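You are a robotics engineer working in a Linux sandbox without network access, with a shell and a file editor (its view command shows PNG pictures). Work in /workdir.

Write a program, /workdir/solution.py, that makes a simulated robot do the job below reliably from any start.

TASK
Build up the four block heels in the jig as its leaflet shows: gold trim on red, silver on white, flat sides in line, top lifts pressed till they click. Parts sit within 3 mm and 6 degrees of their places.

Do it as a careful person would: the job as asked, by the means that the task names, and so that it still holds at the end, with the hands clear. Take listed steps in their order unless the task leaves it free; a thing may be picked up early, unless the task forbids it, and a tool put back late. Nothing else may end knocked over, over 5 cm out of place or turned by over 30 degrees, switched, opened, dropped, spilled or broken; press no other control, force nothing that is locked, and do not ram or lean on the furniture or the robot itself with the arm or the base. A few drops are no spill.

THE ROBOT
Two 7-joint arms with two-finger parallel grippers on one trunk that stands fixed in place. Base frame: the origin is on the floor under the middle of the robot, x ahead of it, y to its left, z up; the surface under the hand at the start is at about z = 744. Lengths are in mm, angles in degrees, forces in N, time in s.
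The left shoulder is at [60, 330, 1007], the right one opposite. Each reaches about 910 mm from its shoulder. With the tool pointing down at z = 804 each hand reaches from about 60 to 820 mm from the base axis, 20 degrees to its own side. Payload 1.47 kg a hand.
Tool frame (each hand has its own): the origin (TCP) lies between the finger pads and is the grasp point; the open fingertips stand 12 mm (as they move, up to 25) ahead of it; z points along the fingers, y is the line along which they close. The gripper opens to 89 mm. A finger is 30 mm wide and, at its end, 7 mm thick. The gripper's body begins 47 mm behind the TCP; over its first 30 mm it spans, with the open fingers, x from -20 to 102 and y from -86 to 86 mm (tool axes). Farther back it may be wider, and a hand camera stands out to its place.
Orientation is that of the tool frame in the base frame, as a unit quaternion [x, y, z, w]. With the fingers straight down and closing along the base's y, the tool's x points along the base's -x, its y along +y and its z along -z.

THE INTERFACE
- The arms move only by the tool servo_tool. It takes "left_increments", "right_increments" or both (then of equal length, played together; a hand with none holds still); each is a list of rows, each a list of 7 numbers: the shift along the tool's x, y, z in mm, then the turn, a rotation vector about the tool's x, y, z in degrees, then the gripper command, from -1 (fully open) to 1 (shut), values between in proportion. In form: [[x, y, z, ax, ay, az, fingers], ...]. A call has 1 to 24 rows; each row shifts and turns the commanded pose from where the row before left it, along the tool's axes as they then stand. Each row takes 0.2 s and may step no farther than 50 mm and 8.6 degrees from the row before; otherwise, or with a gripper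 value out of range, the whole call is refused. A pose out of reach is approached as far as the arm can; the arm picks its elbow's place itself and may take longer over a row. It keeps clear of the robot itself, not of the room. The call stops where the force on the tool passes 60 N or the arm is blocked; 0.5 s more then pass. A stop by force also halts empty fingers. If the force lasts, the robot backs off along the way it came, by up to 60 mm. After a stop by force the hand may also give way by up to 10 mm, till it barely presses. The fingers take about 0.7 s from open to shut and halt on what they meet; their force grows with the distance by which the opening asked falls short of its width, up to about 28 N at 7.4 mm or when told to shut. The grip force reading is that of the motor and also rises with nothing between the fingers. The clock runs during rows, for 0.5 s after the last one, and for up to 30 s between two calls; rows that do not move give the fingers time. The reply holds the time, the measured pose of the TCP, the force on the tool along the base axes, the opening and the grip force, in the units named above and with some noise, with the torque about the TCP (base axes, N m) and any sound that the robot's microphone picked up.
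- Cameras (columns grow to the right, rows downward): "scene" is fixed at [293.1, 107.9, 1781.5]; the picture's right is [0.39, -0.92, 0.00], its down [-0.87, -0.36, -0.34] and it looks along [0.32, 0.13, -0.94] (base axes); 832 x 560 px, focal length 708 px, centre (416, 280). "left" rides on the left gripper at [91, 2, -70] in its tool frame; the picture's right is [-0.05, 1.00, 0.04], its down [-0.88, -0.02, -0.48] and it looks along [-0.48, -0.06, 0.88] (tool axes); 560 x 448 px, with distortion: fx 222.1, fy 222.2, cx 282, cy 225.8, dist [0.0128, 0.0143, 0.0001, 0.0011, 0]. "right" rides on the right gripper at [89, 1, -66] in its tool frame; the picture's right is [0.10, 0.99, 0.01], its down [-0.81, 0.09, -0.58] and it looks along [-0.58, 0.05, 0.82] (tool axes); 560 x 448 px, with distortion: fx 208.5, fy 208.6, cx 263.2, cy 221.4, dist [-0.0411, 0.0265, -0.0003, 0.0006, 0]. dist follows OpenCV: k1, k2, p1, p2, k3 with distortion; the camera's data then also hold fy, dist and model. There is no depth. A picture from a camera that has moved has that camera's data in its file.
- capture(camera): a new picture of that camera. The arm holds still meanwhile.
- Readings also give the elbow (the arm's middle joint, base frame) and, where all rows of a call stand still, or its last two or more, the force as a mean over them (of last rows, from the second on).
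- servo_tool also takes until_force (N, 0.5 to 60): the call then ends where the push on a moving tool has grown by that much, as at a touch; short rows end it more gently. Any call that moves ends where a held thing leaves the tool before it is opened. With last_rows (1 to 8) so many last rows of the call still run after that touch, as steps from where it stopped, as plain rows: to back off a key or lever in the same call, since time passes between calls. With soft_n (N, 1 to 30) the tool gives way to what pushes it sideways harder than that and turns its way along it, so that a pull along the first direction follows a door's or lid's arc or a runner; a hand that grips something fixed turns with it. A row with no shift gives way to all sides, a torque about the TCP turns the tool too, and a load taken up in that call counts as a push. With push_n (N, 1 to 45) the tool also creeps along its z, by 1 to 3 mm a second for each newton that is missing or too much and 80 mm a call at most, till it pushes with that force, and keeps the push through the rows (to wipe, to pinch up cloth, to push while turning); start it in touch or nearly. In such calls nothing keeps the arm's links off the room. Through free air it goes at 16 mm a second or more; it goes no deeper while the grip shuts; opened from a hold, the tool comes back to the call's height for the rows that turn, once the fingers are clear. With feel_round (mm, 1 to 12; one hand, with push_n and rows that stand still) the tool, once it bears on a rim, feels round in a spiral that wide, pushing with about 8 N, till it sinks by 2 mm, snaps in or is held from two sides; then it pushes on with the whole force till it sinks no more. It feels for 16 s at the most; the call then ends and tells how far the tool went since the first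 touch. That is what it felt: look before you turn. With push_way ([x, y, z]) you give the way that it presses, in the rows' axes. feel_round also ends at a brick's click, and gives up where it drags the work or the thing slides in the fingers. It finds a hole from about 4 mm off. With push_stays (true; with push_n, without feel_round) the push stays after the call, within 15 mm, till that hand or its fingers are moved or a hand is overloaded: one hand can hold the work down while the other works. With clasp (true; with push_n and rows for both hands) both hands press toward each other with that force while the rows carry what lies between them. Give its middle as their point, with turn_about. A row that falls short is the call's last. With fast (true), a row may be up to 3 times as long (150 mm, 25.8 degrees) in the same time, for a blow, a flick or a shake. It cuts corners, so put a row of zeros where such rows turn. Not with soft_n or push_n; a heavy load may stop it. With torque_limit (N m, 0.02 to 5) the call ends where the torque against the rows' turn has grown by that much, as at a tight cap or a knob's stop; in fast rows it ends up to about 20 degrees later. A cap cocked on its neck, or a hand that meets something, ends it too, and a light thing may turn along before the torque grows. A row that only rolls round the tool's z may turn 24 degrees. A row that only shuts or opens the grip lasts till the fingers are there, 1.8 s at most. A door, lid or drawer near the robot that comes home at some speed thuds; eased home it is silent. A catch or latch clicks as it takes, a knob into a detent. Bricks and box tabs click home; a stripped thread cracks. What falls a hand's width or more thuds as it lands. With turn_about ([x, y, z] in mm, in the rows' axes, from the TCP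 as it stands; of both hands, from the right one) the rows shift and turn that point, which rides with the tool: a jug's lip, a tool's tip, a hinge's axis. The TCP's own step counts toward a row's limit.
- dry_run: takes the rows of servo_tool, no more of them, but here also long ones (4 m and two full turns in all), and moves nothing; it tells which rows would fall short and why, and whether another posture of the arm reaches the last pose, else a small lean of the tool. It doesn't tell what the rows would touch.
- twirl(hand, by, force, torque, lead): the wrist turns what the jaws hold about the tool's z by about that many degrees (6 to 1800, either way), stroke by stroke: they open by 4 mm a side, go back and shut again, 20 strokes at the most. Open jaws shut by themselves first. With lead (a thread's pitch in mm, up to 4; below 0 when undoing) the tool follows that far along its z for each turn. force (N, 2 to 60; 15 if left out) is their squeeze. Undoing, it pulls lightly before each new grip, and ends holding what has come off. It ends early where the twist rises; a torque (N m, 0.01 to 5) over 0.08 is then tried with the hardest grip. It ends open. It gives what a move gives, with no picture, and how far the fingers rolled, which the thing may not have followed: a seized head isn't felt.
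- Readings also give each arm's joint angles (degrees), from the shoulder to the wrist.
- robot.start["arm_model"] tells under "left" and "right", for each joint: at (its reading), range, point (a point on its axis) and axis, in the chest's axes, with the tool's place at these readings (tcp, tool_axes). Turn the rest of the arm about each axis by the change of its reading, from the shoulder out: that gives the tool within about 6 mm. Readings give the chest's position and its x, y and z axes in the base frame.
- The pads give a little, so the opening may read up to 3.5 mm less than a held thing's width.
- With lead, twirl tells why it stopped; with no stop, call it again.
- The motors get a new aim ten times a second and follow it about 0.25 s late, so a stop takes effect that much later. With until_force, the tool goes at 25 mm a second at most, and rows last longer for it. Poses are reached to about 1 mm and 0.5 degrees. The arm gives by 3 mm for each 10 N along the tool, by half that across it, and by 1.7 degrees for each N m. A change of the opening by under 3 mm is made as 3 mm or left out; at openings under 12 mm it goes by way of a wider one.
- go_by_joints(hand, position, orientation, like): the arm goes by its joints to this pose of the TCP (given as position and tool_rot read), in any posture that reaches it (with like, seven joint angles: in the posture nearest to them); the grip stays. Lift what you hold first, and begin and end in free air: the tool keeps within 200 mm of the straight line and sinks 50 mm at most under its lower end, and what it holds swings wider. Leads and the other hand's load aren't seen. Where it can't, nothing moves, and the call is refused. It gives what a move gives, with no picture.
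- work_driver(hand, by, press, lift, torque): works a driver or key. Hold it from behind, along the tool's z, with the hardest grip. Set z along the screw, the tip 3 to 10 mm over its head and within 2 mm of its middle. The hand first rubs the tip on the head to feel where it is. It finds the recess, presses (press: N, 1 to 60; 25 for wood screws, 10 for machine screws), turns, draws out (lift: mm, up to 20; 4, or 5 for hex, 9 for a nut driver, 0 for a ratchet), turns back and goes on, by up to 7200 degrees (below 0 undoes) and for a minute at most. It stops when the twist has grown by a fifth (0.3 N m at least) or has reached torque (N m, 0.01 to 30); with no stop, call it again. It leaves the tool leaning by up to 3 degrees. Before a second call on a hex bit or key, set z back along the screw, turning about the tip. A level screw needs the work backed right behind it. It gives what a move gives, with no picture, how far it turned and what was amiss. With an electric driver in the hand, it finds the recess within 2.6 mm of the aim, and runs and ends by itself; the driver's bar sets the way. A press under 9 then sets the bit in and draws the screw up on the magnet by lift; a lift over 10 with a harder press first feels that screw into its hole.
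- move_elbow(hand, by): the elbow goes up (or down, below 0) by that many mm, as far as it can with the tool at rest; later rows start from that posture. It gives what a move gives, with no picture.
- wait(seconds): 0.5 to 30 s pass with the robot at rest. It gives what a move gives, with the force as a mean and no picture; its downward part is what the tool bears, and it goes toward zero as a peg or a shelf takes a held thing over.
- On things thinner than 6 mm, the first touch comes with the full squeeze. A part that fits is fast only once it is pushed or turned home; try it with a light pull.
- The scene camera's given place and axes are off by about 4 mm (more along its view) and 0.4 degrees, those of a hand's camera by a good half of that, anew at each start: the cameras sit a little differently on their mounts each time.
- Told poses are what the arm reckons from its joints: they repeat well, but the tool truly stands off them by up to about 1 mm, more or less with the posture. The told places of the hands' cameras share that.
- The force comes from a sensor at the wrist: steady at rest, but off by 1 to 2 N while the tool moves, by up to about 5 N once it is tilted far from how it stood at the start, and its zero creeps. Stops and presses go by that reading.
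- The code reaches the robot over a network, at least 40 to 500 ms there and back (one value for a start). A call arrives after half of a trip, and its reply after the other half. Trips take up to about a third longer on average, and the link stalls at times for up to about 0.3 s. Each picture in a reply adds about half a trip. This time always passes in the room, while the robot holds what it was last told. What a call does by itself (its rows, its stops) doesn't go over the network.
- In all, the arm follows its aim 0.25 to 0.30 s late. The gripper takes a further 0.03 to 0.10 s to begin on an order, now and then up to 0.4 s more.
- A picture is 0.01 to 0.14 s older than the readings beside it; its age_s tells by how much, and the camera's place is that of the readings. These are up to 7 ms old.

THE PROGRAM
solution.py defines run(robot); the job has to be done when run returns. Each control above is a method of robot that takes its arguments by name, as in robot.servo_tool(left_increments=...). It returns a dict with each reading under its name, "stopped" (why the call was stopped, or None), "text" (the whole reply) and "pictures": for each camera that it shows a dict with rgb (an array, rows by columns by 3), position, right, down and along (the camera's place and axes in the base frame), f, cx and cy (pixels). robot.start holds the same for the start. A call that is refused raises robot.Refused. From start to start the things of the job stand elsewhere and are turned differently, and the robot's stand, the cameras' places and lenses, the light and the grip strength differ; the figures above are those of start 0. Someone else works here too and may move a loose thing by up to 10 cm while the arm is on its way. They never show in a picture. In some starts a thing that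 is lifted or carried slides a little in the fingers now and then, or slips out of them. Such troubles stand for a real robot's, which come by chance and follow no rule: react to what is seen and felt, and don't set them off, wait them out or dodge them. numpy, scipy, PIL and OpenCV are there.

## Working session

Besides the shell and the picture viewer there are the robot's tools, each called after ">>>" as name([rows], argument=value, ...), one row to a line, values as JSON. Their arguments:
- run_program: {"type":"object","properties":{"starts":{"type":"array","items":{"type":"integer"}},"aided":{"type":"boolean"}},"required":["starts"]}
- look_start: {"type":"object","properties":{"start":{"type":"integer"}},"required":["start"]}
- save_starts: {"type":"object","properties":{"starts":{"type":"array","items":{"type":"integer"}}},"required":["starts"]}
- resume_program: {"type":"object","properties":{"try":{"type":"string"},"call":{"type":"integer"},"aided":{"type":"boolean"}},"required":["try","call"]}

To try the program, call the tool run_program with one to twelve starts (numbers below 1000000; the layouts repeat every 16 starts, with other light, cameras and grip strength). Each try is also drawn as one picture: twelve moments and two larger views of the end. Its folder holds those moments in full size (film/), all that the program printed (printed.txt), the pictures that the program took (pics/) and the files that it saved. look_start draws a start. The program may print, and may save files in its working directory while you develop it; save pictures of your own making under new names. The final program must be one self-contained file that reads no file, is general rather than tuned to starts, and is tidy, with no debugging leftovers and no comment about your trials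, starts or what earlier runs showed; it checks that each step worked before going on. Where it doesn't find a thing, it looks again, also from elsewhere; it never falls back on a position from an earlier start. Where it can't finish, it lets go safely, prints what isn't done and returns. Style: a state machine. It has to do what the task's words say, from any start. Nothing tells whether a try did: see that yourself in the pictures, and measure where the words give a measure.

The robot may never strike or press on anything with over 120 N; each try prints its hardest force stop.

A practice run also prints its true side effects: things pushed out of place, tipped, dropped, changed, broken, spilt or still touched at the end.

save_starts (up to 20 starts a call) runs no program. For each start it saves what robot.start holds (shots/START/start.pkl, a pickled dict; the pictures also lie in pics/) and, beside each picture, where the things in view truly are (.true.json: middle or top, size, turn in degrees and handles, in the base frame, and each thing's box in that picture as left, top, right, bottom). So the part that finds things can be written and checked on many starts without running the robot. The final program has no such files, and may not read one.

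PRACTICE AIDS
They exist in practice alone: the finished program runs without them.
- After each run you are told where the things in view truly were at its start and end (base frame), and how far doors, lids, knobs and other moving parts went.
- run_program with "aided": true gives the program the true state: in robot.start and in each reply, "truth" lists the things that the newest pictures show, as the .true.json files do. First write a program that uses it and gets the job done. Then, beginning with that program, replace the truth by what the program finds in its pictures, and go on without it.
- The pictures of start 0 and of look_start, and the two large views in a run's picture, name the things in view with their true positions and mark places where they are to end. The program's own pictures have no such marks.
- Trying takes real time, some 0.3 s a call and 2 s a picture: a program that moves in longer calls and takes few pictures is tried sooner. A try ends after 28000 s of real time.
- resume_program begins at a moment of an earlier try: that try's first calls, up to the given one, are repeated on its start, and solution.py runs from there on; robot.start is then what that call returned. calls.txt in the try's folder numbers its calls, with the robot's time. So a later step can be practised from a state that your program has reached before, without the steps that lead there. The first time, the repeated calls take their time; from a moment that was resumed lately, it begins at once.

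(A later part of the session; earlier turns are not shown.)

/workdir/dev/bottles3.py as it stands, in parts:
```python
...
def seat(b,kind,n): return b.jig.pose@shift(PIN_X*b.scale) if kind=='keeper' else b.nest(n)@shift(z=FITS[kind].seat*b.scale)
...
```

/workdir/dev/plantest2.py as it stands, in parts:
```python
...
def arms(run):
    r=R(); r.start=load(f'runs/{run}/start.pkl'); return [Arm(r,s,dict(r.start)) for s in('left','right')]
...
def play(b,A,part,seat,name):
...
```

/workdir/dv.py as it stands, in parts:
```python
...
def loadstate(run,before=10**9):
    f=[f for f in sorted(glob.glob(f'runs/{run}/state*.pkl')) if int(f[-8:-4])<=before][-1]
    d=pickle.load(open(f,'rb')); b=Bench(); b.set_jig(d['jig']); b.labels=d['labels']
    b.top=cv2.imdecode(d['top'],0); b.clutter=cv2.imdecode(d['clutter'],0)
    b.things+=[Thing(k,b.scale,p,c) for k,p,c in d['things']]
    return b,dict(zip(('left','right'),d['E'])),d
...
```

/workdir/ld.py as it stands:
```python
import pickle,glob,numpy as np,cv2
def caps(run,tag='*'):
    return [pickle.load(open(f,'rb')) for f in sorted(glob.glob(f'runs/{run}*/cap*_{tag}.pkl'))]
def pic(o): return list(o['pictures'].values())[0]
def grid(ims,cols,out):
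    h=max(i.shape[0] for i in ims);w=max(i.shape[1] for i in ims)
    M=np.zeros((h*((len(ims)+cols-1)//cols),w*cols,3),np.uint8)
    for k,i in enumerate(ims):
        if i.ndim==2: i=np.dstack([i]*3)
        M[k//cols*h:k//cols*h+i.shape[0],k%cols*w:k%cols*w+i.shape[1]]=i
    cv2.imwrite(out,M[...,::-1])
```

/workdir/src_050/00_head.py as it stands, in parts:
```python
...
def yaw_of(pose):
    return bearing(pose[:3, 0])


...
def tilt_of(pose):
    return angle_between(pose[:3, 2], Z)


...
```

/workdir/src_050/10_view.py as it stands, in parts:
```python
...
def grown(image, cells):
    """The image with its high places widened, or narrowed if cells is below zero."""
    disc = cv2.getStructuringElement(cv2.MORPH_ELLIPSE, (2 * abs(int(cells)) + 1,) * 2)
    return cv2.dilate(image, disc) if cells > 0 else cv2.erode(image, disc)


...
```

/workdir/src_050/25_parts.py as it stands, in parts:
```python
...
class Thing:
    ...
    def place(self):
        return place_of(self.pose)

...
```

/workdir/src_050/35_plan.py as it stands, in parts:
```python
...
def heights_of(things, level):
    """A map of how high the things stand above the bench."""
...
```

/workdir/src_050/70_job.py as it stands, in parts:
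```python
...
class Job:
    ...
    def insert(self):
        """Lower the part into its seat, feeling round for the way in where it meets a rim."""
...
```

```bash
cd /workdir && cat src/70_job.py
```

```text
# ------------------------------------------------------------------ the job

@dataclasses.dataclass
class Fit:
    """How a kind of part goes in.

    Its seat lies so high over the jig's plate.  At mouth over the seat it meets its
    counterpart, and at release over the seat it is let go.  It is lowered aside of its
    seat, toward the nests' open side, and in the end pressed with so many newtons, at a spot
    so far from its middle.  It is straightened if it is out of line by more than twist.
    """

    seat: float
    mouth: float
    release: float = 0.0
    aside: float = 0.0
    press: float = 0.0
    spot: float = 0.0
    twist: float = 180.0


FITS = {"heel": Fit(0, 8, aside=1.5, twist=3),
        "keeper": Fit(0, PIN_HEIGHT, release=13, press=8, spot=-6),
        "tube": Fit(TUBE_TOP - TUBE_LENGTH, TUBE_LENGTH + HEEL_HEIGHT - TUBE_TOP, release=12),
        "trim": Fit(HEEL_HEIGHT, TUBE_TOP - HEEL_HEIGHT, spot=14.5, twist=2.5),
        "lift": Fit(HEEL_HEIGHT + TRIM_HEIGHT, LIFT_PIN - 1, release=3, press=50, twist=2.5)}
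SURVEY_SHIFTS = (0, 0), (70, 90), (-30, -90), (45, -40)
MOST_TROUBLES, MOST_STRAIGHTENINGS, MOST_TWIST = 10, 8, 6


class Step:
    """One part's place in the leaflet's order."""

    def __init__(self, kind, nest):
        self.kind, self.nest, self.fit = kind, nest, FITS[kind]
        self.part = self.plan = None
        self.pressed = self.in_line = self.done = False
        self.troubles = self.moves = self.straightenings = self.clicks_before = 0
        self.survey_shifts, self.failed = itertools.cycle(SURVEY_SHIFTS), []

    def __str__(self):
        return self.kind if self.kind == "keeper" else f"{self.kind} {self.nest + 1}"

    @property
    def snapped(self):
        return self.pressed and self.kind == "lift"


class Job:
    """The state machine: each state is a method that returns the next state."""

    def __init__(self, robot):
        self.robot, self.bench = robot, Bench()
        self.hands = Hands(robot, self.bench)
        self.steps = [Step(kind, nest) for kind in FITS for nest in range(COUNTS[kind])]
        self.step, self.arm, self.views = self.steps[0], self.hands.arms[0], []
        self.origin = self.lost_at = self.crooked = None
        self.tries = 0

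    def run(self):
        state = self.survey
        while state:
            try:
                state = state()
            except (Trouble, self.robot.Refused) as trouble:
                print(f"{self.step}: {trouble}")
                self.step.troubles += 1
                state = self.recover if self.step.troubles < MOST_TROUBLES + 2 else self.finish
        undone = [str(step) for step in self.steps if not (step.done and step.in_line)]
        print("Not done: " + ", ".join(undone) if undone else "All four heels are built up.")

    # What the states share.

    @property
    def part(self):
        return self.step.part

    @property
    def plan(self):
        return self.step.plan

    def step_of(self, kind):
        """The step that puts a kind of part on the stack at hand."""
        return next(step for step in self.steps if (step.kind, step.nest) == (kind, self.step.nest))

    def seat(self):
        bench = self.bench
        if self.step.kind == "keeper":
            return bench.jig.pose @ shift(PIN_X * bench.scale)
        return bench.nest(self.step.nest) @ shift(z=self.step.fit.seat * bench.scale)

    def planner(self):
        return Planner(self.bench, self.hands.arms, self.part, self.seat(), self.step.failed)

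    def loose_parts(self):
        """The known parts that would do for this step, the one at hand first."""
        label = self.bench.labels[self.step.nest]
        colour = {"heel": label, "trim": TRIM_FOR[label]}.get(self.step.kind)
        built_in = [step.part for step in self.steps if step.done]
        parts = [part for part in self.bench.all_of(self.step.kind)
                 if part.colour == colour and part not in built_in]
        return sorted(parts, key=lambda part: (part is not self.part, -part.place[1]))

    def see_held(self, view, carried):
        """Bring the part's pose in the fingers up to date; on its way it may have slid down."""
        arm, part = self.arm, self.part
        pose = view.tool @ arm.hold
        if carried and part.kind != "tube":
            slid = [shift(z=-depth) @ pose for depth in np.arange(0, 14, 0.5)]
            scores = [edge_scores(view, part.shape, lower, offsets_within(0.5, 0.5)).max()
                      + 0.1 * (lower is slid[0]) for lower in slid]
            pose = slid[np.argmax(scores)]
        leeway = 1.5, 1, 0.3 if carried else 0.03, 0.5, 3, 0.01 if part.kind == "tube" else 4
        axes = turn(Z * bearing(np.cross(view.tool[:3, 1], Z)))
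        pose, share = refit([view], part.shape, pose, leeway, axes=axes)
        note("held", part, pose, share, view)
        if share > 0.45:
            part.pose, arm.hold = pose, inverse(view.tool) @ pose
        return share > 0.45 or part.kind == "tube"

    def see_keeper(self):
        """Bring the keeper's pose up to date, with both of its ends in the picture."""
        arm, part = self.arm, self.part
        spin = wrap(2 * (bearing(part.pose[:3, 1]) + 90 - arm.azimuth(part.place))) / 2
        if not self.bench.see_again(part, [self.hands.look(arm, part.place, 160, spin)]):
            raise Trouble("the part is not where it was")

    def see_trim(self, trim):
        """Look at the flat side of the plate under the lift; tells whether it is seen."""
        arm, lift, seat = self.arm, self.part, self.seat()
        place = lift.place - Z * TRIM_HEIGHT * self.bench.scale
        spin = np.clip(wrap(yaw_of(seat) + 180 - arm.azimuth(place)), -165, 165)
        for beyond, lean in ((50, 20), (10, 0)):
            view = self.hands.look(arm, carry(seat, (beyond, 0, 5)), 65, spin, lean)
            _, from_here = search([view], lift.shape, [lift.pose], offsets_within(7, 0.5))[0]
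            trim.pose = moved_to(seat, place + place_of(from_here - lift.pose))
            if self.bench.see_flat_side(trim, view):
                trim.pose = moved_to(trim.pose, place)
                return True
        return False

    def see_heel(self, heel):
        """Look straight down between the heel and the keeper; tells whether its foot is seen."""
        heel.pose = self.bench.nest(self.step.nest)
        slit = carry(heel.pose, (-HEEL_FOOT, 0, 5))
        inward = unit((self.arm.shoulder - slit) * (1, 1, 0))
        view = self.hands.look(self.arm, slit + 67 * inward, 75, lean=8)
        return self.bench.see_flat_side(heel, view)

    def parts_to_check(self):
        """The parts that this step may have turned, each with how far it may be out of line."""
        step, trim, heel = self.step, self.step_of("trim"), self.step_of("heel")
        whole_stack = step.kind == "lift" and not step.pressed
        if whole_stack and self.see_trim(trim.part):
            yield trim.part, trim.fit.twist
        yield step.part, step.fit.twist + 1.5 * step.snapped
        if whole_stack and self.see_heel(heel.part):
            yield heel.part, heel.fit.twist + 0.7

    def let_go(self, step):
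        """Open the fingers from a step's grasp without a jerk, and rise."""
        arm = self.arm
        arm.ease()
        arm.open_to(step.plan.grasp.width + 8)
        self.part.pose, arm.hold = self.plan.goal, None
        arm.nudge(Z * (50 if step.kind in ("heel", "keeper") else 35), stride=10)

    def touch(self, ways, relief, depth):
        """Lower shut fingers at the easiest of some poses till they touch; returns that pose."""
        self.arm, tool = min(ways, key=lambda way: strain(*way, [0], relief, 0)
                             + 2 * (way[0] is not self.arm))
        self.hands.go(self.arm, shift(z=45) @ tool)
        self.arm.open_to(0)
        self.arm.sink_to(tool[2, 3] - depth, 3)
        return tool

    def inspect(self, point):
        """Look at a spot from three sides for the part that is missing."""
        bench, kind, arm = self.bench, self.step.kind, self.hands.nearest(point)
        point = np.append(point[:2], bench.level)
        distance = {"tube": 110, "keeper": 190}.get(kind, 150)
        views = [self.hands.look(arm, point, distance, spin) for spin in (-100, 0, 100)]
        note("lost", views, point)
        bench.find(kind, views, [*bench.odd_spots(views, point, 80), point])
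        if not bench.lacks(kind):
            self.step.part = bench.all_of(kind)[-1]

    # The states.

    def survey(self):
        """Look over the bench and find the jig."""
        self.views = self.hands.survey(next(self.step.survey_shifts))
        self.bench.find_jig(self.views)
        self.bench.calibrate(self.views, self.hands.arms)
        self.bench.carve(self.views)
        return self.measure_jig

    def measure_jig(self):
        """Look at the jig closely with both hands."""
        bench = self.bench
        for arm in reversed(self.hands.arms):
            point = min((place_of(bench.nest(k)) for k in (0.5, 2.5)),
                        key=lambda point: norm(point - arm.shoulder))
            self.views += [self.hands.look(arm, point, 125, spin, lean)
                           for spin, lean in ((-100, 0), (0, 30), (0, 0), (100, 0))]
        bench.calibrate(self.views, self.hands.arms)
        return self.touch_jig

    def touch_jig(self):
        """Feel in an empty nest how high the jig's plate lies."""
        bench = self.bench
        ways = [(arm, bench.nest(k) @ pinch((-4, 0, 0), yaw, 0, 0))
                for arm in self.hands.arms for k in range(4) for yaw in range(0, 360, 90)]
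        tool = self.touch(ways, bench.relief(without=bench.jig), 9)
        height = place_of(self.arm.pose - tool)[2]
        self.arm.nudge(Z * 45)
        if abs(height) > 7:
            raise Trouble("the jig is not where it was seen")
        note("plate", height)
        bench.jig.pose = shift(z=height) @ bench.jig.pose
        bench.calibrate(self.views, self.hands.arms, 0.01)
        return self.find_parts

    def find_parts(self):
        """Find the nests' labels, the racks and the parts in the pictures taken so far."""
        bench = self.bench
        bench.read_labels(self.views)
        bench.carve(self.views)
        for kind in COUNTS:
            bench.find(kind, self.views)
        bench.usual_oddities = bench.oddities(self.views)
        self.views, self.lost_at = [], bench.jig.place
        return self.choose

    def choose(self):
        """Take up the leaflet's next step, and plan its part's next move."""
        waiting = [step for step in self.steps if not step.done]
        if not waiting or max(waiting[0].troubles, waiting[0].moves / 2) >= MOST_TROUBLES:
            return self.finish
        self.step = step = waiting[0]
        step.plan, step.moves = None, step.moves + 1
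        if not self.loose_parts():
            return self.sweep
        for part in self.loose_parts():
            step.part = part
            step.plan = self.planner().best()
            if self.plan:
                self.arm = self.plan.arm
                return self.approach
        if self.step.kind == "keeper":
            return self.shove
        raise Trouble("no hand can get at the part")

    def shove(self):
        """Swing the keeper off the jig's edge, so that a finger fits between them."""
        way = self.planner().shove()
        if not way:
            raise Trouble("no hand can get at the part")
        self.arm, (start, *stops) = way
        self.see_keeper()
        self.hands.go(self.arm, shift(z=60) @ start)
        self.arm.open_to(0)
        if not self.arm.close_in(start, (20, 0)):
            raise Trouble("the fingers met something")
        for stop in stops:
            self.arm.slide(stop, 3, until_force=8)
        self.arm.nudge(3 * unit(place_of(start - stops[0])))
        self.arm.nudge(Z * 60, stride=10)
        return self.search

    def approach(self):
        """Bring the open fingers round the part, looking at it on the way."""
        arm, part, grasp = self.arm, self.part, self.plan.grasp
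        self.step.failed.append(part.pose @ grasp.tool)
        if part.kind == "keeper":
            self.see_keeper()
        self.hands.go(arm, shift(z=60) @ part.pose @ grasp.tool)
        arm.open_to(grasp.opening)
        for reach, heights in ((6, [28]), (3, [14, 5, 0])):
            if not self.bench.see_again(part, [arm.picture()], reach):
                raise Trouble("the part is not where it was")
            tool = part.pose @ grasp.tool
            if not arm.close_in(tool, heights) and place_of(arm.pose - tool)[2] > 2.5:
                raise Trouble("the fingers met something")
        if grasp.on_floor:
            arm.sink_to(tool[2, 3] - 6, 1)
            arm.nudge(Z * (0.6 + tip_reach(grasp.width) - tip_reach(grasp.opening)))
        return self.grip

    def grip(self):
        """Shut the fingers, see how the part sits in them, and lift it."""
        arm, part, grasp = self.arm, self.part, self.plan.grasp
        arm.open_to(0)
        least = LEAST_HOLD if grasp.good_for < SEATING else max(grasp.width - 4.5, LEAST_HOLD)
        if not least < arm.gap < grasp.opening - 2:
            arm.open_to(grasp.opening)
            raise Trouble("the fingers did not get the part")
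        self.origin, self.tries = part.pose, 0
        arm.hold = inverse(arm.pose) @ part.pose
        arm.hold[1, 3] = inverse(grasp.tool)[1, 3]
        self.see_held(arm.picture(), carried=False)
        if arm.nudge(Z * 60, stride=8)["stopped"] or not arm.holding:
            raise Trouble("the part did not come along")
        self.step.failed.pop()
        return self.carry_over if self.plan.final else self.put_down

    def put_down(self):
        """Set the part down on the mat."""
        arm, part, plan = self.arm, self.part, self.plan
        tool = plan.goal @ plan.grasp.tool
        self.hands.go(arm, shift(z=45) @ tool, part)
        arm.sink_to(tool[2, 3] - 6, 3)
        arm.open_to(plan.grasp.opening)
        part.pose, arm.hold = plan.goal, None
        arm.nudge(-20 * tool[:3, 2], stride=5)
        arm.nudge(Z * 45, stride=12)
        steady = plan.grasp.good_for > CARRYING and tilt_of(self.origin) < 60
        if steady and self.bench.see_again(part, [arm.picture()]):
            return self.choose
        return self.search

    def carry_over(self):
        """Bring the part over its seat, and see both of them in one picture."""
        arm, part, plan, bench = self.arm, self.part, self.plan, self.bench
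        self.tries += 1
        over = self.step.fit.mouth + (50 if part.kind in ("heel", "keeper") else 30)
        self.hands.go(arm, shift(z=over) @ plan.goal @ inverse(arm.hold), part)
        if part.kind in ("heel", "keeper", "tube"):
            arm.nudge(-Z * 12)
        view = arm.picture()
        if not arm.holding or not self.see_held(view, carried=True):
            raise Trouble("the part has slipped")
        if part.kind in ("heel", "keeper"):
            bench.see_again(bench.jig, [view], 3, [0])
        seat, nest = self.seat(), bench.nest(self.step.nest)
        if part.kind == "tube":
            seat[:2, 3] = dark_spot(view, carry(nest, Z * HEEL_HEIGHT * bench.scale),
                                    HEEL_BORE * bench.scale)[0][:2]
        elif part.kind in ("trim", "lift"):
            mouth = bench.tube_mouth(view, carry(nest, Z * TUBE_TOP * bench.scale))
            seat[:2, 3] = seat[:2, 3] if mouth is None else mouth[:2]
        note("spot", place_of(seat - self.seat())[:2])
        plan.goal = seat @ turn(Z * 30 * round((yaw_of(plan.goal) - yaw_of(seat)) / 30))
        return self.insert

    def insert(self):
        """Lower the part into its seat, feeling round for the way in where it meets a rim."""
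        arm, goal, fit, scale = self.arm, self.plan.goal, self.step.fit, self.bench.scale
        tool = goal @ inverse(arm.hold)
        lowest = tool[2, 3] + (fit.release * scale or -3)
        entered = tool[2, 3] + scale * (0.6 * fit.release + 0.4 * fit.mouth)
        self.step.clicks_before = self.hands.clicks
        entry = shift(*-fit.aside * goal[:3, 0]) @ tool
        if arm.close_in(entry, fit.mouth * scale + np.array([9, 6, 3])):
            arm.slide(moved_to(entry, (*entry[:2, 3], lowest)), 1.5, until_force=4)
        note("left", arm.pose[2, 3] - tool[2, 3])
        if arm.pose[2, 3] > entered and arm.holding:
            if self.step.kind == "lift" and self.tries != 2:
                arm.tap_round(entered)
            else:
                arm.feel_round(1 + 2 * self.tries, 6)
            arm.sink_to(lowest)
            note("felt", place_of(arm.pose - tool))
        if arm.pose[2, 3] > entered or norm(place_of(arm.pose - tool)[:2]) > 7 or not arm.holding:
            raise Trouble("it did not go in")
        if fit.aside:
            arm.slide(moved_to(tool, (*tool[:2, 3], arm.pose[2, 3] + 0.3)), 0.7, until_force=3)
        return self.release

    def release(self):
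        """Let the seated part go."""
        self.let_go(self.step)
        return self.check

    def check(self):
        """See that the part sits in its place; in doubt, from three sides."""
        step, part, bench = self.step, self.part, self.bench
        views, expected = [self.arm.picture()], part.pose
        if not bench.see_again(part, views, 2) or norm(place_of(part.pose - expected)) > 2:
            part.pose = expected
            views += [self.hands.look(self.arm, part.place, 90, spin) for spin in (-70, 70)]
            if not bench.see_again(part, views, 3, range(0, 360, 8)) and not step.pressed:
                raise Trouble("it is not in its place")
        return self.check_line

    def check_line(self):
        """See that the flat sides are in line; a lift may have turned the parts under it."""
        step = self.step
        for thing, limit in self.parts_to_check():
            error = inverse(self.seat()) @ thing.pose
            note("error", thing.kind, place_of(error), yaw_of(error))
            self.step_of(thing.kind).in_line = abs(yaw_of(error)) <= max(limit, MOST_TWIST)
            turned = abs(yaw_of(error)) > limit + step.straightenings / 5
            shifted = thing.kind == "heel" and norm(place_of(error)[:2]) > 1.8
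            if (turned or shifted) and step.straightenings < MOST_STRAIGHTENINGS:
                self.crooked = thing
                return self.straighten
        if (step.fit.press or step.troubles) and not step.pressed:
            return self.press
        step.done, self.bench.doubts = True, []
        return self.choose

    def straighten(self):
        """Take hold of a seated part again and turn it in line; a lift is then pressed anew."""
        step, part, nest = self.step, self.crooked, self.bench.nest(self.step.nest)
        note("! straighten", part.kind, round(yaw_of(inverse(nest) @ part.pose), 1))
        holder, hover = (self.step_of("heel"), 55) if part.kind == "heel" else (step, 40)
        self.arm = arm = holder.plan.arm
        rise = 0 if step.snapped else {"heel": 0, "trim": 1.5, "lift": 2.5}[part.kind]
        step.straightenings, step.pressed = step.straightenings + 1, False
        tool = part.pose @ holder.plan.grasp.tool
        self.hands.go(arm, shift(z=hover) @ tool)
        arm.open_to(holder.plan.grasp.width + 10)
        if not arm.close_in(tool, (hover - 22, 6, 0.5)):
            raise Trouble("the fingers met something")
        arm.open_to(0)
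        arm.nudge(Z * rise)
        goal = nest if part.kind == "heel" else moved_to(nest, part.place)
        arm.slide(goal @ inverse(part.pose) @ arm.aim, 1, until_force=5)
        self.plan.goal, part.pose = goal @ inverse(part.pose) @ self.part.pose, goal
        self.let_go(holder)
        return self.check

    def press(self):
        """Feel that the part is down; press the keeper home, and a lift till it clicks."""
        step, part, bench = self.step, self.part, self.bench
        top = part.pose @ shift(step.fit.spot, 0, HEIGHTS[part.kind] * bench.scale)
        if part.kind == "keeper":
            top = self.seat() @ inverse(part.pose) @ top
        yaws = (90, -90) if step.fit.spot else range(0, 360, 30)
        ways = [(arm, top @ pinch((0, 0, 0), yaw, 0, 0)) for arm in self.hands.arms for yaw in yaws]
        tool = self.touch(ways, bench.relief(without=part), 5)
        arm = self.arm
        if step.fit.press and abs(place_of(arm.pose - tool)[2]) < 4.5:
            arm.press(step.fit.press * (0.6 if self.hands.clicks > step.clicks_before else 1))
        left = place_of(arm.pose - tool)[2]
        note("left", left)
        arm.nudge(Z * 45)
        arm.open_to(50)
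        clicked = self.hands.clicks > step.clicks_before
        step.pressed = clicked and left > -4.5 if part.kind == "lift" else abs(left) < 2.5
        if not step.pressed:
            raise Trouble("it does not go home")
        return self.check

    def recover(self):
        """Back off after a trouble, and decide how to go on."""
        arm, part, plan = self.arm, self.part, self.plan
        if not self.bench.labels:
            return self.survey if self.step.troubles < len(SURVEY_SHIFTS) else self.finish
        arm.ease()
        carried = arm.hold is not None
        if carried:
            part.pose = arm.pose @ arm.hold
        if arm.pose[2, 3] < self.bench.level + 130:
            arm.nudge(Z * 45, stride=5)
        if arm.holding and plan.final and self.tries < 3:
            return self.carry_over
        if arm.holding:
            part.pose, plan.final = self.origin, False
            plan.goal = self.planner().resting_place(arm, plan.grasp)
            return self.put_down
        arm.hold = None
        if carried and plan.final and norm(place_of(part.pose - plan.goal)[:2]) < 8:
            part.pose = plan.goal
            arm.open_to(50)
            return self.check
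        return self.search if self.step.troubles < MOST_TROUBLES else self.finish

    def search(self):
        """Look for the step's part round where it was last; what cannot be had may be no part."""
        if self.part:
            self.bench.things.remove(self.part)
            self.lost_at, self.step.part = self.part.place, None
            self.bench.doubts.append(self.lost_at)
            self.inspect(self.lost_at)
        return self.choose if self.part else self.sweep

    def sweep(self):
        """Look for a missing part over the whole bench, and closely where something is odd."""
        bench, kind = self.bench, self.step.kind
        views = self.hands.survey(next(self.step.survey_shifts))
        bench.find("tube rack", views)
        bench.find(kind, views)
        for spot in bench.odd_spots(views, self.lost_at, 400):
            if bench.lacks(kind):
                with contextlib.suppress(Trouble):
                    self.inspect(spot)
        if not self.loose_parts():
            bench.doubts.clear()
            raise Trouble("the part is not in sight")
        return self.choose

    def finish(self):
        """Let go of whatever is still held, and bring the hands clear."""
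        if self.arm.holding:
            self.arm.sink_to(self.bench.level, 5)
            self.arm.open_to(self.plan.grasp.opening)
            self.arm.nudge(Z * 60, stride=12)
        for arm in self.hands.arms:
            with contextlib.suppress(Trouble):
                self.hands.park(arm)


def run(robot):
    Job(robot).run()
```

```bash
cd /workdir; ls runs/050_start143 | grep -v "^cap" | tr '\n' ' ' | cut -c1-3000; echo; cat dv.py; cat dev/plantest2.py; cat build.sh
```

```text
calls.txt film film.png log.txt lost0171.jpg lost0390.jpg lost0397.jpg lost0404.jpg lost0411.jpg lost0442.jpg lost0449.jpg lost0456.jpg lost0463.jpg lost0470.jpg lost0502.jpg lost0510.jpg lost0517.jpg lost0524.jpg lost0531.jpg lost0562.jpg lost0569.jpg lost0576.jpg lost0584.jpg lost0591.jpg lost0622.jpg ov0054_heel1-approach_seen_heel.jpg ov0056_heel1-approach_seen_heel.jpg ov0061_heel1-grip_held_heel.jpg ov0065_heel1-carry_over_held_heel.jpg ov0065_heel1-carry_over_seen_jig.jpg ov0073_heel1-check_seen_heel.jpg ov0076_heel2-approach_seen_heel.jpg ov0078_heel2-approach_seen_heel.jpg ov0083_heel2-grip_held_heel.jpg ov0087_heel2-carry_over_held_heel.jpg ov0087_heel2-carry_over_seen_jig.jpg ov0095_heel2-check_seen_heel.jpg ov0103_heel3-approach_seen_heel.jpg ov0105_heel3-approach_seen_heel.jpg ov0110_heel3-grip_held_heel.jpg ov0114_heel3-carry_over_held_heel.jpg ov0114_heel3-carry_over_seen_jig.jpg ov0122_heel3-check_seen_heel.jpg ov0125_heel4-approach_seen_heel.jpg ov0127_heel4-approach_seen_heel.jpg ov0132_heel4-grip_held_heel.jpg ov0136_heel4-carry_over_held_heel.jpg ov0136_heel4-carry_over_seen_jig.jpg ov0144_heel4-check_seen_heel.jpg ov0146_keeper-approach_seen_keeper.jpg ov0149_keeper-approach_seen_keeper.jpg ov0151_keeper-approach_seen_keeper.jpg ov0156_keeper-grip_held_keeper.jpg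 ov0178_keeper-approach_seen_keeper.jpg ov0181_keeper-approach_seen_keeper.jpg ov0183_keeper-approach_seen_keeper.jpg ov0188_keeper-grip_held_keeper.jpg ov0192_keeper-carry_over_held_keeper.jpg ov0192_keeper-carry_over_seen_jig.jpg ov0199_keeper-check_seen_keeper.jpg ov0209_keeper-check_seen_keeper.jpg ov0212_tube1-approach_seen_tube.jpg ov0214_tube1-approach_seen_tube.jpg ov0219_tube1-grip_held_tube.jpg ov0223_tube1-carry_over_held_tube.jpg ov0230_tube1-check_seen_tube.jpg ov0233_tube2-approach_seen_tube.jpg ov0235_tube2-approach_seen_tube.jpg ov0240_tube2-grip_held_tube.jpg ov0244_tube2-carry_over_held_tube.jpg ov0251_tube2-check_seen_tube.jpg ov0254_tube3-approach_seen_tube.jpg ov0256_tube3-approach_seen_tube.jpg ov0261_tube3-grip_held_tube.jpg ov0265_tube3-carry_over_held_tube.jpg ov0272_tube3-check_seen_tube.jpg ov0275_tube4-approach_seen_tube.jpg ov0277_tube4-approach_seen_tube.jpg ov0282_tube4-grip_held_tube.jpg ov0286_tube4-carry_over_held_tube.jpg ov0293_tube4-check_seen_tube.jpg ov0296_trim1-approach_seen_trim.jpg ov0298_trim1-approach_seen_trim.jpg ov0303_trim1-grip_held_trim.jpg ov0306_trim1-carry_over_held_trim.jpg ov0315_trim1-check_seen_trim.jpg ov0320_trim2-approach_seen_trim.jpg ov0322_trim2-approach_seen_trim.jpg ov0327_trim2-grip_held_trim.jpg ov0331_trim2-carry_over_held_trim.jpg ov0341_trim2-check_seen_trim.jpg ov0349_trim3-approach_seen_trim.jpg ov0351_trim3-approach_seen_trim.jpg ov0356_trim3-grip_held_trim.jpg ov0361_trim3-carry_over_held_trim.jpg ov0371_trim3-check_seen_trim.jpg ov0374_trim4-approach_seen_trim.jpg ov0376_trim4-approach_seen_trim.jpg ov0381_trim4-grip_held_trim.jpg pics printed.txt solution.py start.pkl state0051.pkl state0073.

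import glob,pickle,sys,time
for _f in sorted(glob.glob('/workdir/src/*.py')): exec(compile(open(_f).read(),_f,'exec'))
from ld import *
np.set_printoptions(precision=2, suppress=True, linewidth=170)
def ortho(v,x0,x1,y0,y1,z,res):
    xs=np.arange(x1,x0,-res);ys=np.arange(y1,y0,-res)
    P=np.stack([*np.meshgrid(xs,ys,indexing='ij'),np.full((len(xs),len(ys)),z)],-1)
    px=v.project(P); return (sample(v.rgb,px)*v.shows(px)[...,None]).astype(np.uint8)
def overlay(view,items,centre=None,r=50,size=300,screens=()):
    if centre is None: c=view.middle
    else: c=view.project(np.array(centre,float))
    x0,y0=c[0]-r,c[1]-r; k=size/(2*r)
    im=cv2.warpAffine(view.rgb,np.array([[k,0,-k*x0],[0,k,-k*y0]]),(size,size),flags=cv2.INTER_CUBIC).clip(0,255).astype(np.uint8)
    for shape,pose in items:
        _,px,_=edge_pixels(view,shape,pose,screens)
        for p in px: cv2.circle(im,(int(round((p[0]-x0)*k)),int(round((p[1]-y0)*k))),1 if k>2.5 else 0,(0,255,255),-1)
    return im
def tool(last,h):
    P=shift(*last[h+'_position']); P[:3,:3]=Rotation.from_quat(last[h+'_tool_rot']).as_matrix(); return P
def mkview(o,E=None):
    c=list(o['pictures'])[0]; v=View(pic(o),E[c] if E else np.zeros(6)); v.cam=c
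    if c!='scene': v.mask_hand(tool(o['last'],c),o['last'][c+'_finger_gap'])
    return v
def startview(s,c):
    st=pickle.load(open(f'shots/{s}/start.pkl','rb')); return mkview({'pictures':{c:st['pictures'][c]},'last':st})
def showmat(v,s=0.6):
    im=v.rgb.copy(); im[v.mat>0]=im[v.mat>0]*0.3+[0,0,150]; im[v.unhidden==0]=im[v.unhidden==0]*.8+[50,0,0]
    return cv2.resize(im.clip(0,255).astype(np.uint8),(336,250),interpolation=cv2.INTER_AREA)
def loadstate(run,before=10**9):
    f=[f for f in sorted(glob.glob(f'runs/{run}/state*.pkl')) if int(f[-8:-4])<=before][-1]
    d=pickle.load(open(f,'rb')); b=Bench(); b.set_jig(d['jig']); b.labels=d['labels']
    b.top=cv2.imdecode(d['top'],0); b.clutter=cv2.imdecode(d['clutter'],0)
    b.things+=[Thing(k,b.scale,p,c) for k,p,c in d['things']]
    return b,dict(zip(('left','right'),d['E'])),d
def capfiles(run,tag): return sorted(glob.glob(f'runs/{run}/cap*_{tag}.pkl'))
def load(f): return pickle.load(open(f,'rb'))
def callno(f): return int(f.split('/cap')[1][:4])
def note(*a): pass
import dv
from dv import *
class R: pass
def arms(run):
    r=R(); r.start=load(f'runs/{run}/start.pkl'); return [Arm(r,s,dict(r.start)) for s in('left','right')]
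dv.note=lambda *a: print('   ',*a,end=' ')
def play(b,A,part,seat,name):
    print(name,part.place.round())
    for k in range(6):
        t=time.time(); P=Planner(b,A,part,seat,[]); p=P.best()
        if not p:
            sh=P.shove() if part.kind=='keeper' else None
            print('  NONE',sh and (sh[0].side,[place_of(x).round() for x in sh[1]])); return
        print(p.arm.side,f'g{p.grasp.good_for} c{p.grasp.cost:.1f} t{tilt_of(part.pose):.0f}>{tilt_of(p.goal):.0f} lean {180-tilt_of(part.pose@p.grasp.tool):.0f} {180-tilt_of(p.goal@p.grasp.tool):.0f}',place_of(p.goal).round(),f'{time.time()-t:.1f}s')
        if p.final: return
        part.pose=p.goal
def seat(b,kind,n): return b.jig.pose@shift(PIN_X*b.scale) if kind=='keeper' else b.nest(n)@shift(z=FITS[kind].seat*b.scale)
if __name__=='__main__':
  for run,kind,n,xy in (('019_start9','lift',3,(751,-316)),('019_start10','trim',1,(871,319)),('019_start14','trim',1,(794,516)),('019_start15','lift',2,(893,-186)),('018_start4','keeper',0,(700,0))):
    b,E,d=loadstate(run); A=arms(run); part=min(b.all_of(kind),key=lambda t:norm(t.place[:2]-xy)); play(b,A,part,seat(b,kind,n),run+kind)
  rng=np.random.default_rng(0); run='018_start11'; A=arms(run)
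  for kind,call,tilt,spin in (('lift',400,180,0),('lift',400,180,0),('tube',170,90,0),('tube',170,90,0),('heel',60,97.9,180),('heel',60,97.9,90),('heel',60,180,0),('trim',290,90,180)):
    b,E,d=loadstate(run,call); part=b.all_of(kind)[-1]
    part.pose=upright((*rng.uniform((400,260),(450,330)),b.level),rng.uniform(90,270))@part.shape.grounded(turn(Y*tilt)@turn(Z*spin)); play(b,A,part,seat(b,kind,3),kind)
#!/bin/sh
# dev build; "./build.sh final" gives the clean program
cd /workdir
if [ "$1" = final ]; then cat src/*.py | grep -v "^ *note(" > solution.py; else cat src/*.py dev/log.py dev/devjob.py $1 > solution.py; fi
python3 -c "import solution"
```

View /workdir/runs/050_start143/film.png

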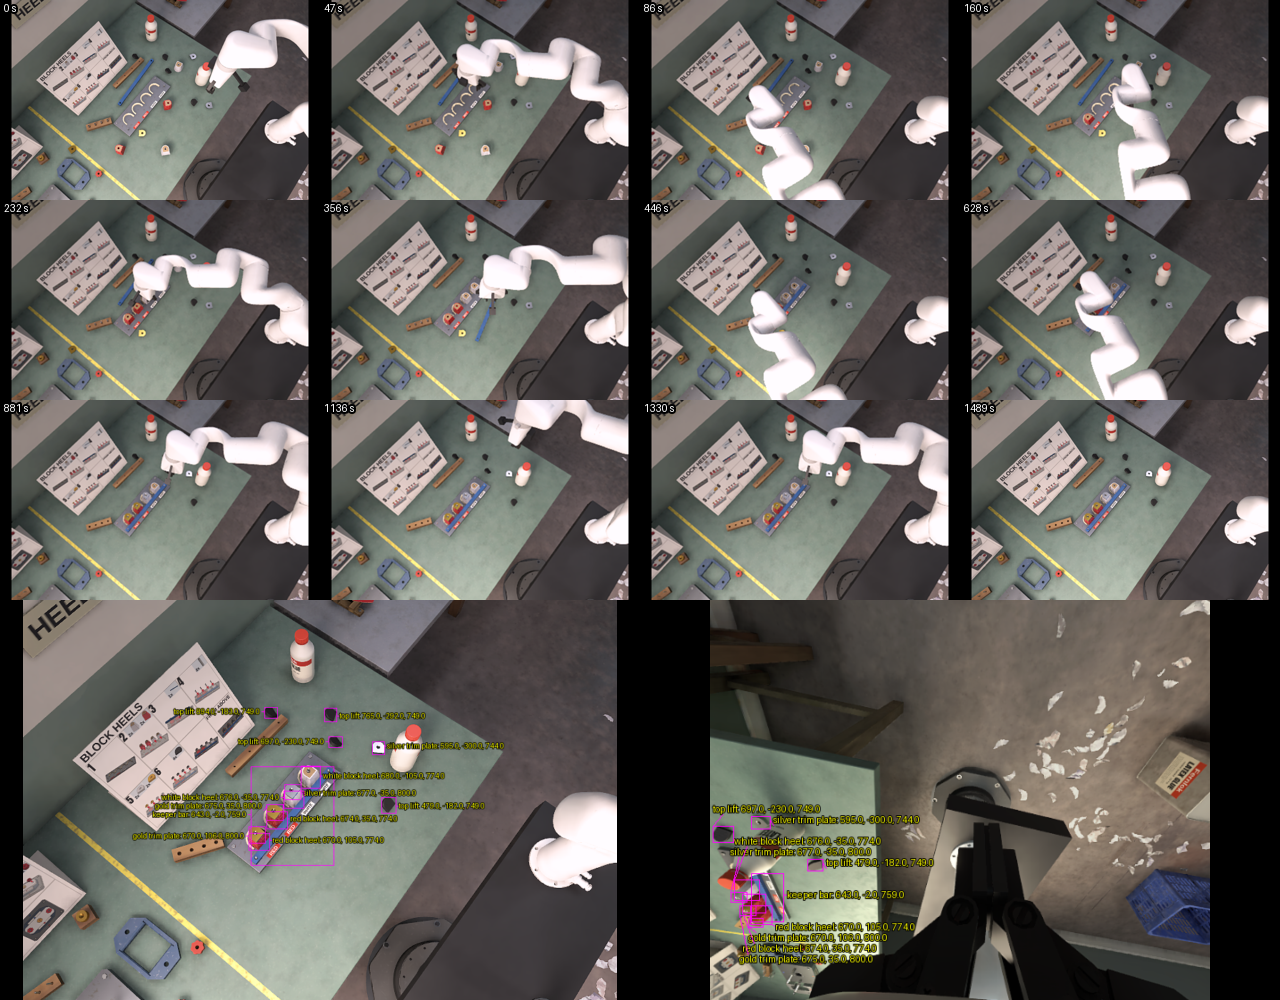

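```bash
cd /workdir && ls runs/050_start143 | grep state | tail -12; cat > t.py <<'EOF'
import dv
from dv import *
import sys; sys.path.insert(0,'dev')
from plantest2 import arms, play, seat
run='050_start143'
b,E,d=loadstate(run,400); A=arms(run)
for a in A: a.errors[:]=E[a.side]
for t in b.things: print(t.kind,t.colour,t.place.round(),round(yaw_of(t.pose)),round(tilt_of(t.pose)))
h=np.maximum(b.clutter,heights_of(b.things,b.level))
im=cv2.applyColorMap(np.uint8(np.sqrt(h/250.)*255),cv2.COLORMAP_JET)[::-1,::-1]
cv2.imwrite('v/relief143.png',cv2.resize(im,None,fx=.6,fy=.6))
EOF
python3 t.py
```

```text
state0470.pkl
state0502.pkl
state0510.pkl
state0517.pkl
state0524.pkl
state0531.pkl
state0562.pkl
state0569.pkl
state0576.pkl
state0584.pkl
state0591.pkl
state0622.pkl
jig None [675.  -0. 751.] 3 0
tube rack None [767. 220. 740.] -32 0
tube None [ 681. -105.  768.] -57 0
tube None [678. -36. 768.] -27 0
tube None [675.  34. 768.] -27 0
tube None [670. 105. 768.] -27 0
lift rack None [852. -90. 740.] 0 0
heel red [674.  34. 751.] 2 0
heel red [671. 105. 751.] 2 0
heel white [ 680. -106.  751.] 3 0
heel white [677. -36. 751.] 1 0
trim gold [675.  34. 796.] 3 0
trim gold [670. 105. 796.] 2 0
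trim silver [677. -36. 796.] 2 0
lift None [ 894. -185.  749.] 73 38
lift None [ 764. -293.  749.] 25 38
lift None [ 694. -233.  749.] 74 37
lift None [ 478. -182.  749.] 0 36
keeper None [642.  -2. 751.] 2 0
trim silver [ 595. -300.  740.] -55 0
```

View /workdir/v/relief143.png

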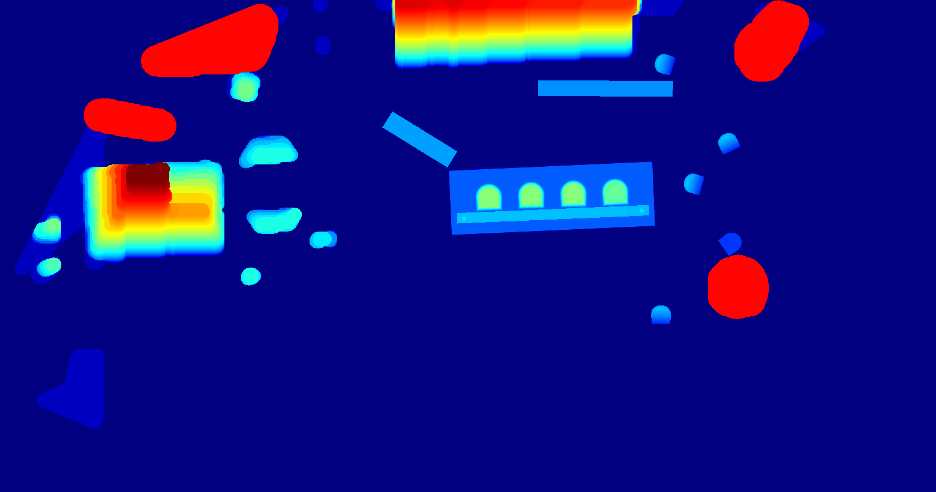

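```bash
cd /workdir && cat dev/bottles3.py | head -50; cat dev/findall.py | head -40; cat > t.py <<'EOF'
import dv
from dv import *
import sys; sys.path.insert(0,'dev')
from plantest2 import arms, play, seat
run='050_start143'
for sh in (5,10,15,20):
    b,E,d=loadstate(run,400); A=arms(run)
    for a in A: a.errors[:]=E[a.side]
    b.clutter=grown(b.clutter,-sh)
    play(b,A,b.things[-1],seat(b,'trim',3),f'shrink {sh}')
EOF
python3 t.py
```

```text
from dev.bottles import *
def seat(b,kind,n): return b.jig.pose@shift(PIN_X*b.scale) if kind=='keeper' else b.nest(n)@shift(z=FITS[kind].seat*b.scale)
for run in sys.argv[1:]:
    d,b=get(run); r=R()
    if glob.glob(f'runs/{run}/cap*.pkl'): r.start=load(f'runs/{run}/start.pkl'); vs=first(run)[1]; A=Hands(r,b).arms
    else:
        r.start=load(f"shots/{run.split('start')[1]}/start.pkl"); A=Hands(r,b).arms; vs=[]
        for f in [f for f in sorted(glob.glob(f'runs/{run}/pics/*.json')) if '/000_' not in f][:18]:
            v=pview(run,f.split('/')[-1][:3]); v.mask_hand(v.told@inverse(A['right' in f].camera),88.8); vs.append(v)
    t0=time.time(); b.carve(vs); t0=time.time()-t0; n,o=b.clutter,d['clutter']; g=level_grid(BENCH_LOW,BENCH_HIGH,1,0)[grown(np.uint8(n.astype(int)-o>30),-4)>0][::7]; out=''
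    for t in b.things:
        if t.kind in FITS and len(g) and np.linalg.norm((g-t.place)[:,:2],axis=1).min()<165:
            c=[]
            for b.clutter in (o,n):
                p=Planner(b,A,t,seat(b,t.kind,0 if t.place[1]>b.jig.place[1] else 3),[]).best(); c.append(round(p.cost,1) if p else None)
            if c[0]!=c[1] and (None in c or abs(c[0]-c[1])>.3): out+=f' {t.kind}{t.place[:2].round()} {c[0]}>{c[1]}'
    print(run[9:],f'{t0:.1f}s added',len(g)*7,out,flush=True)
from dev.calib import *
dv.SURE_SCORE=0.2; dv.SURE_SHARE=0.52
os.makedirs('dev/find_',exist_ok=True)
for cf in sorted(glob.glob('dev/cal_/*'))[::-1][int(sys.argv[1])::2]:
    run=cf[9:-4]; of=f'dev/find_/{run}.pkl'
    if os.path.exists(of): continue
    r=load(cf)['new']; vs,E=surveyviews(run); E[0][:],E[1][:]=r['E']; b=Bench(); b.set_jig(r['J']); b.carve(vs); match=b.match; ms=[]
    def spy(*a,**k):
        m=match(*a,**k)
        if not m: return m
        t=m[1]; bv=best_views(vs,t.place,5); sc=b.screens(t)
        sh=adjust(lambda x:[(v,*t.body) for v in bv],[0],[1],(2,),sc)[1]
        ms.append(dict(kind=t.kind,pose=t.pose,colour=t.colour,score=m[0],sh=sh,sc=np.array([edge_scores(v,*t.body,np.zeros((1,3)),sc)[0] for v in bv]),co=np.array([coarseness(v,t.place) for v in bv])))
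        return m if m[0]>0.34 and np.nanmean(sh)>.63 else None
    b.match=spy
    for kind in COUNTS: b.find(kind,vs)
    pickle.dump(dict(ms=ms,things=[(t.kind,t.pose,t.colour) for t in b.things[1:]]),open(of,'wb')); del b.match
shrink 5 [ 595. -300.  740.]
    cost 16.9 right g0 c5.4 t0>0 lean 15 15 [ 544. -144.  739.] 15.3s
    cost 1.3 right g2 c0.3 t0>0 lean 0 0 [ 680. -105.  796.] 5.0s
shrink 10 [ 595. -300.  740.]
    cost 7.5 right g2 c2.8 t0>0 lean 25 25 [ 680. -105.  796.] 3.3s
shrink 15 [ 595. -300.  740.]
    cost 6.7 right g2 c2.8 t0>0 lean 25 25 [ 680. -105.  796.] 3.4s
shrink 20 [ 595. -300.  740.]
    cost 6.5 right g2 c2.8 t0>0 lean 25 25 [ 680. -105.  796.] 3.4s
```

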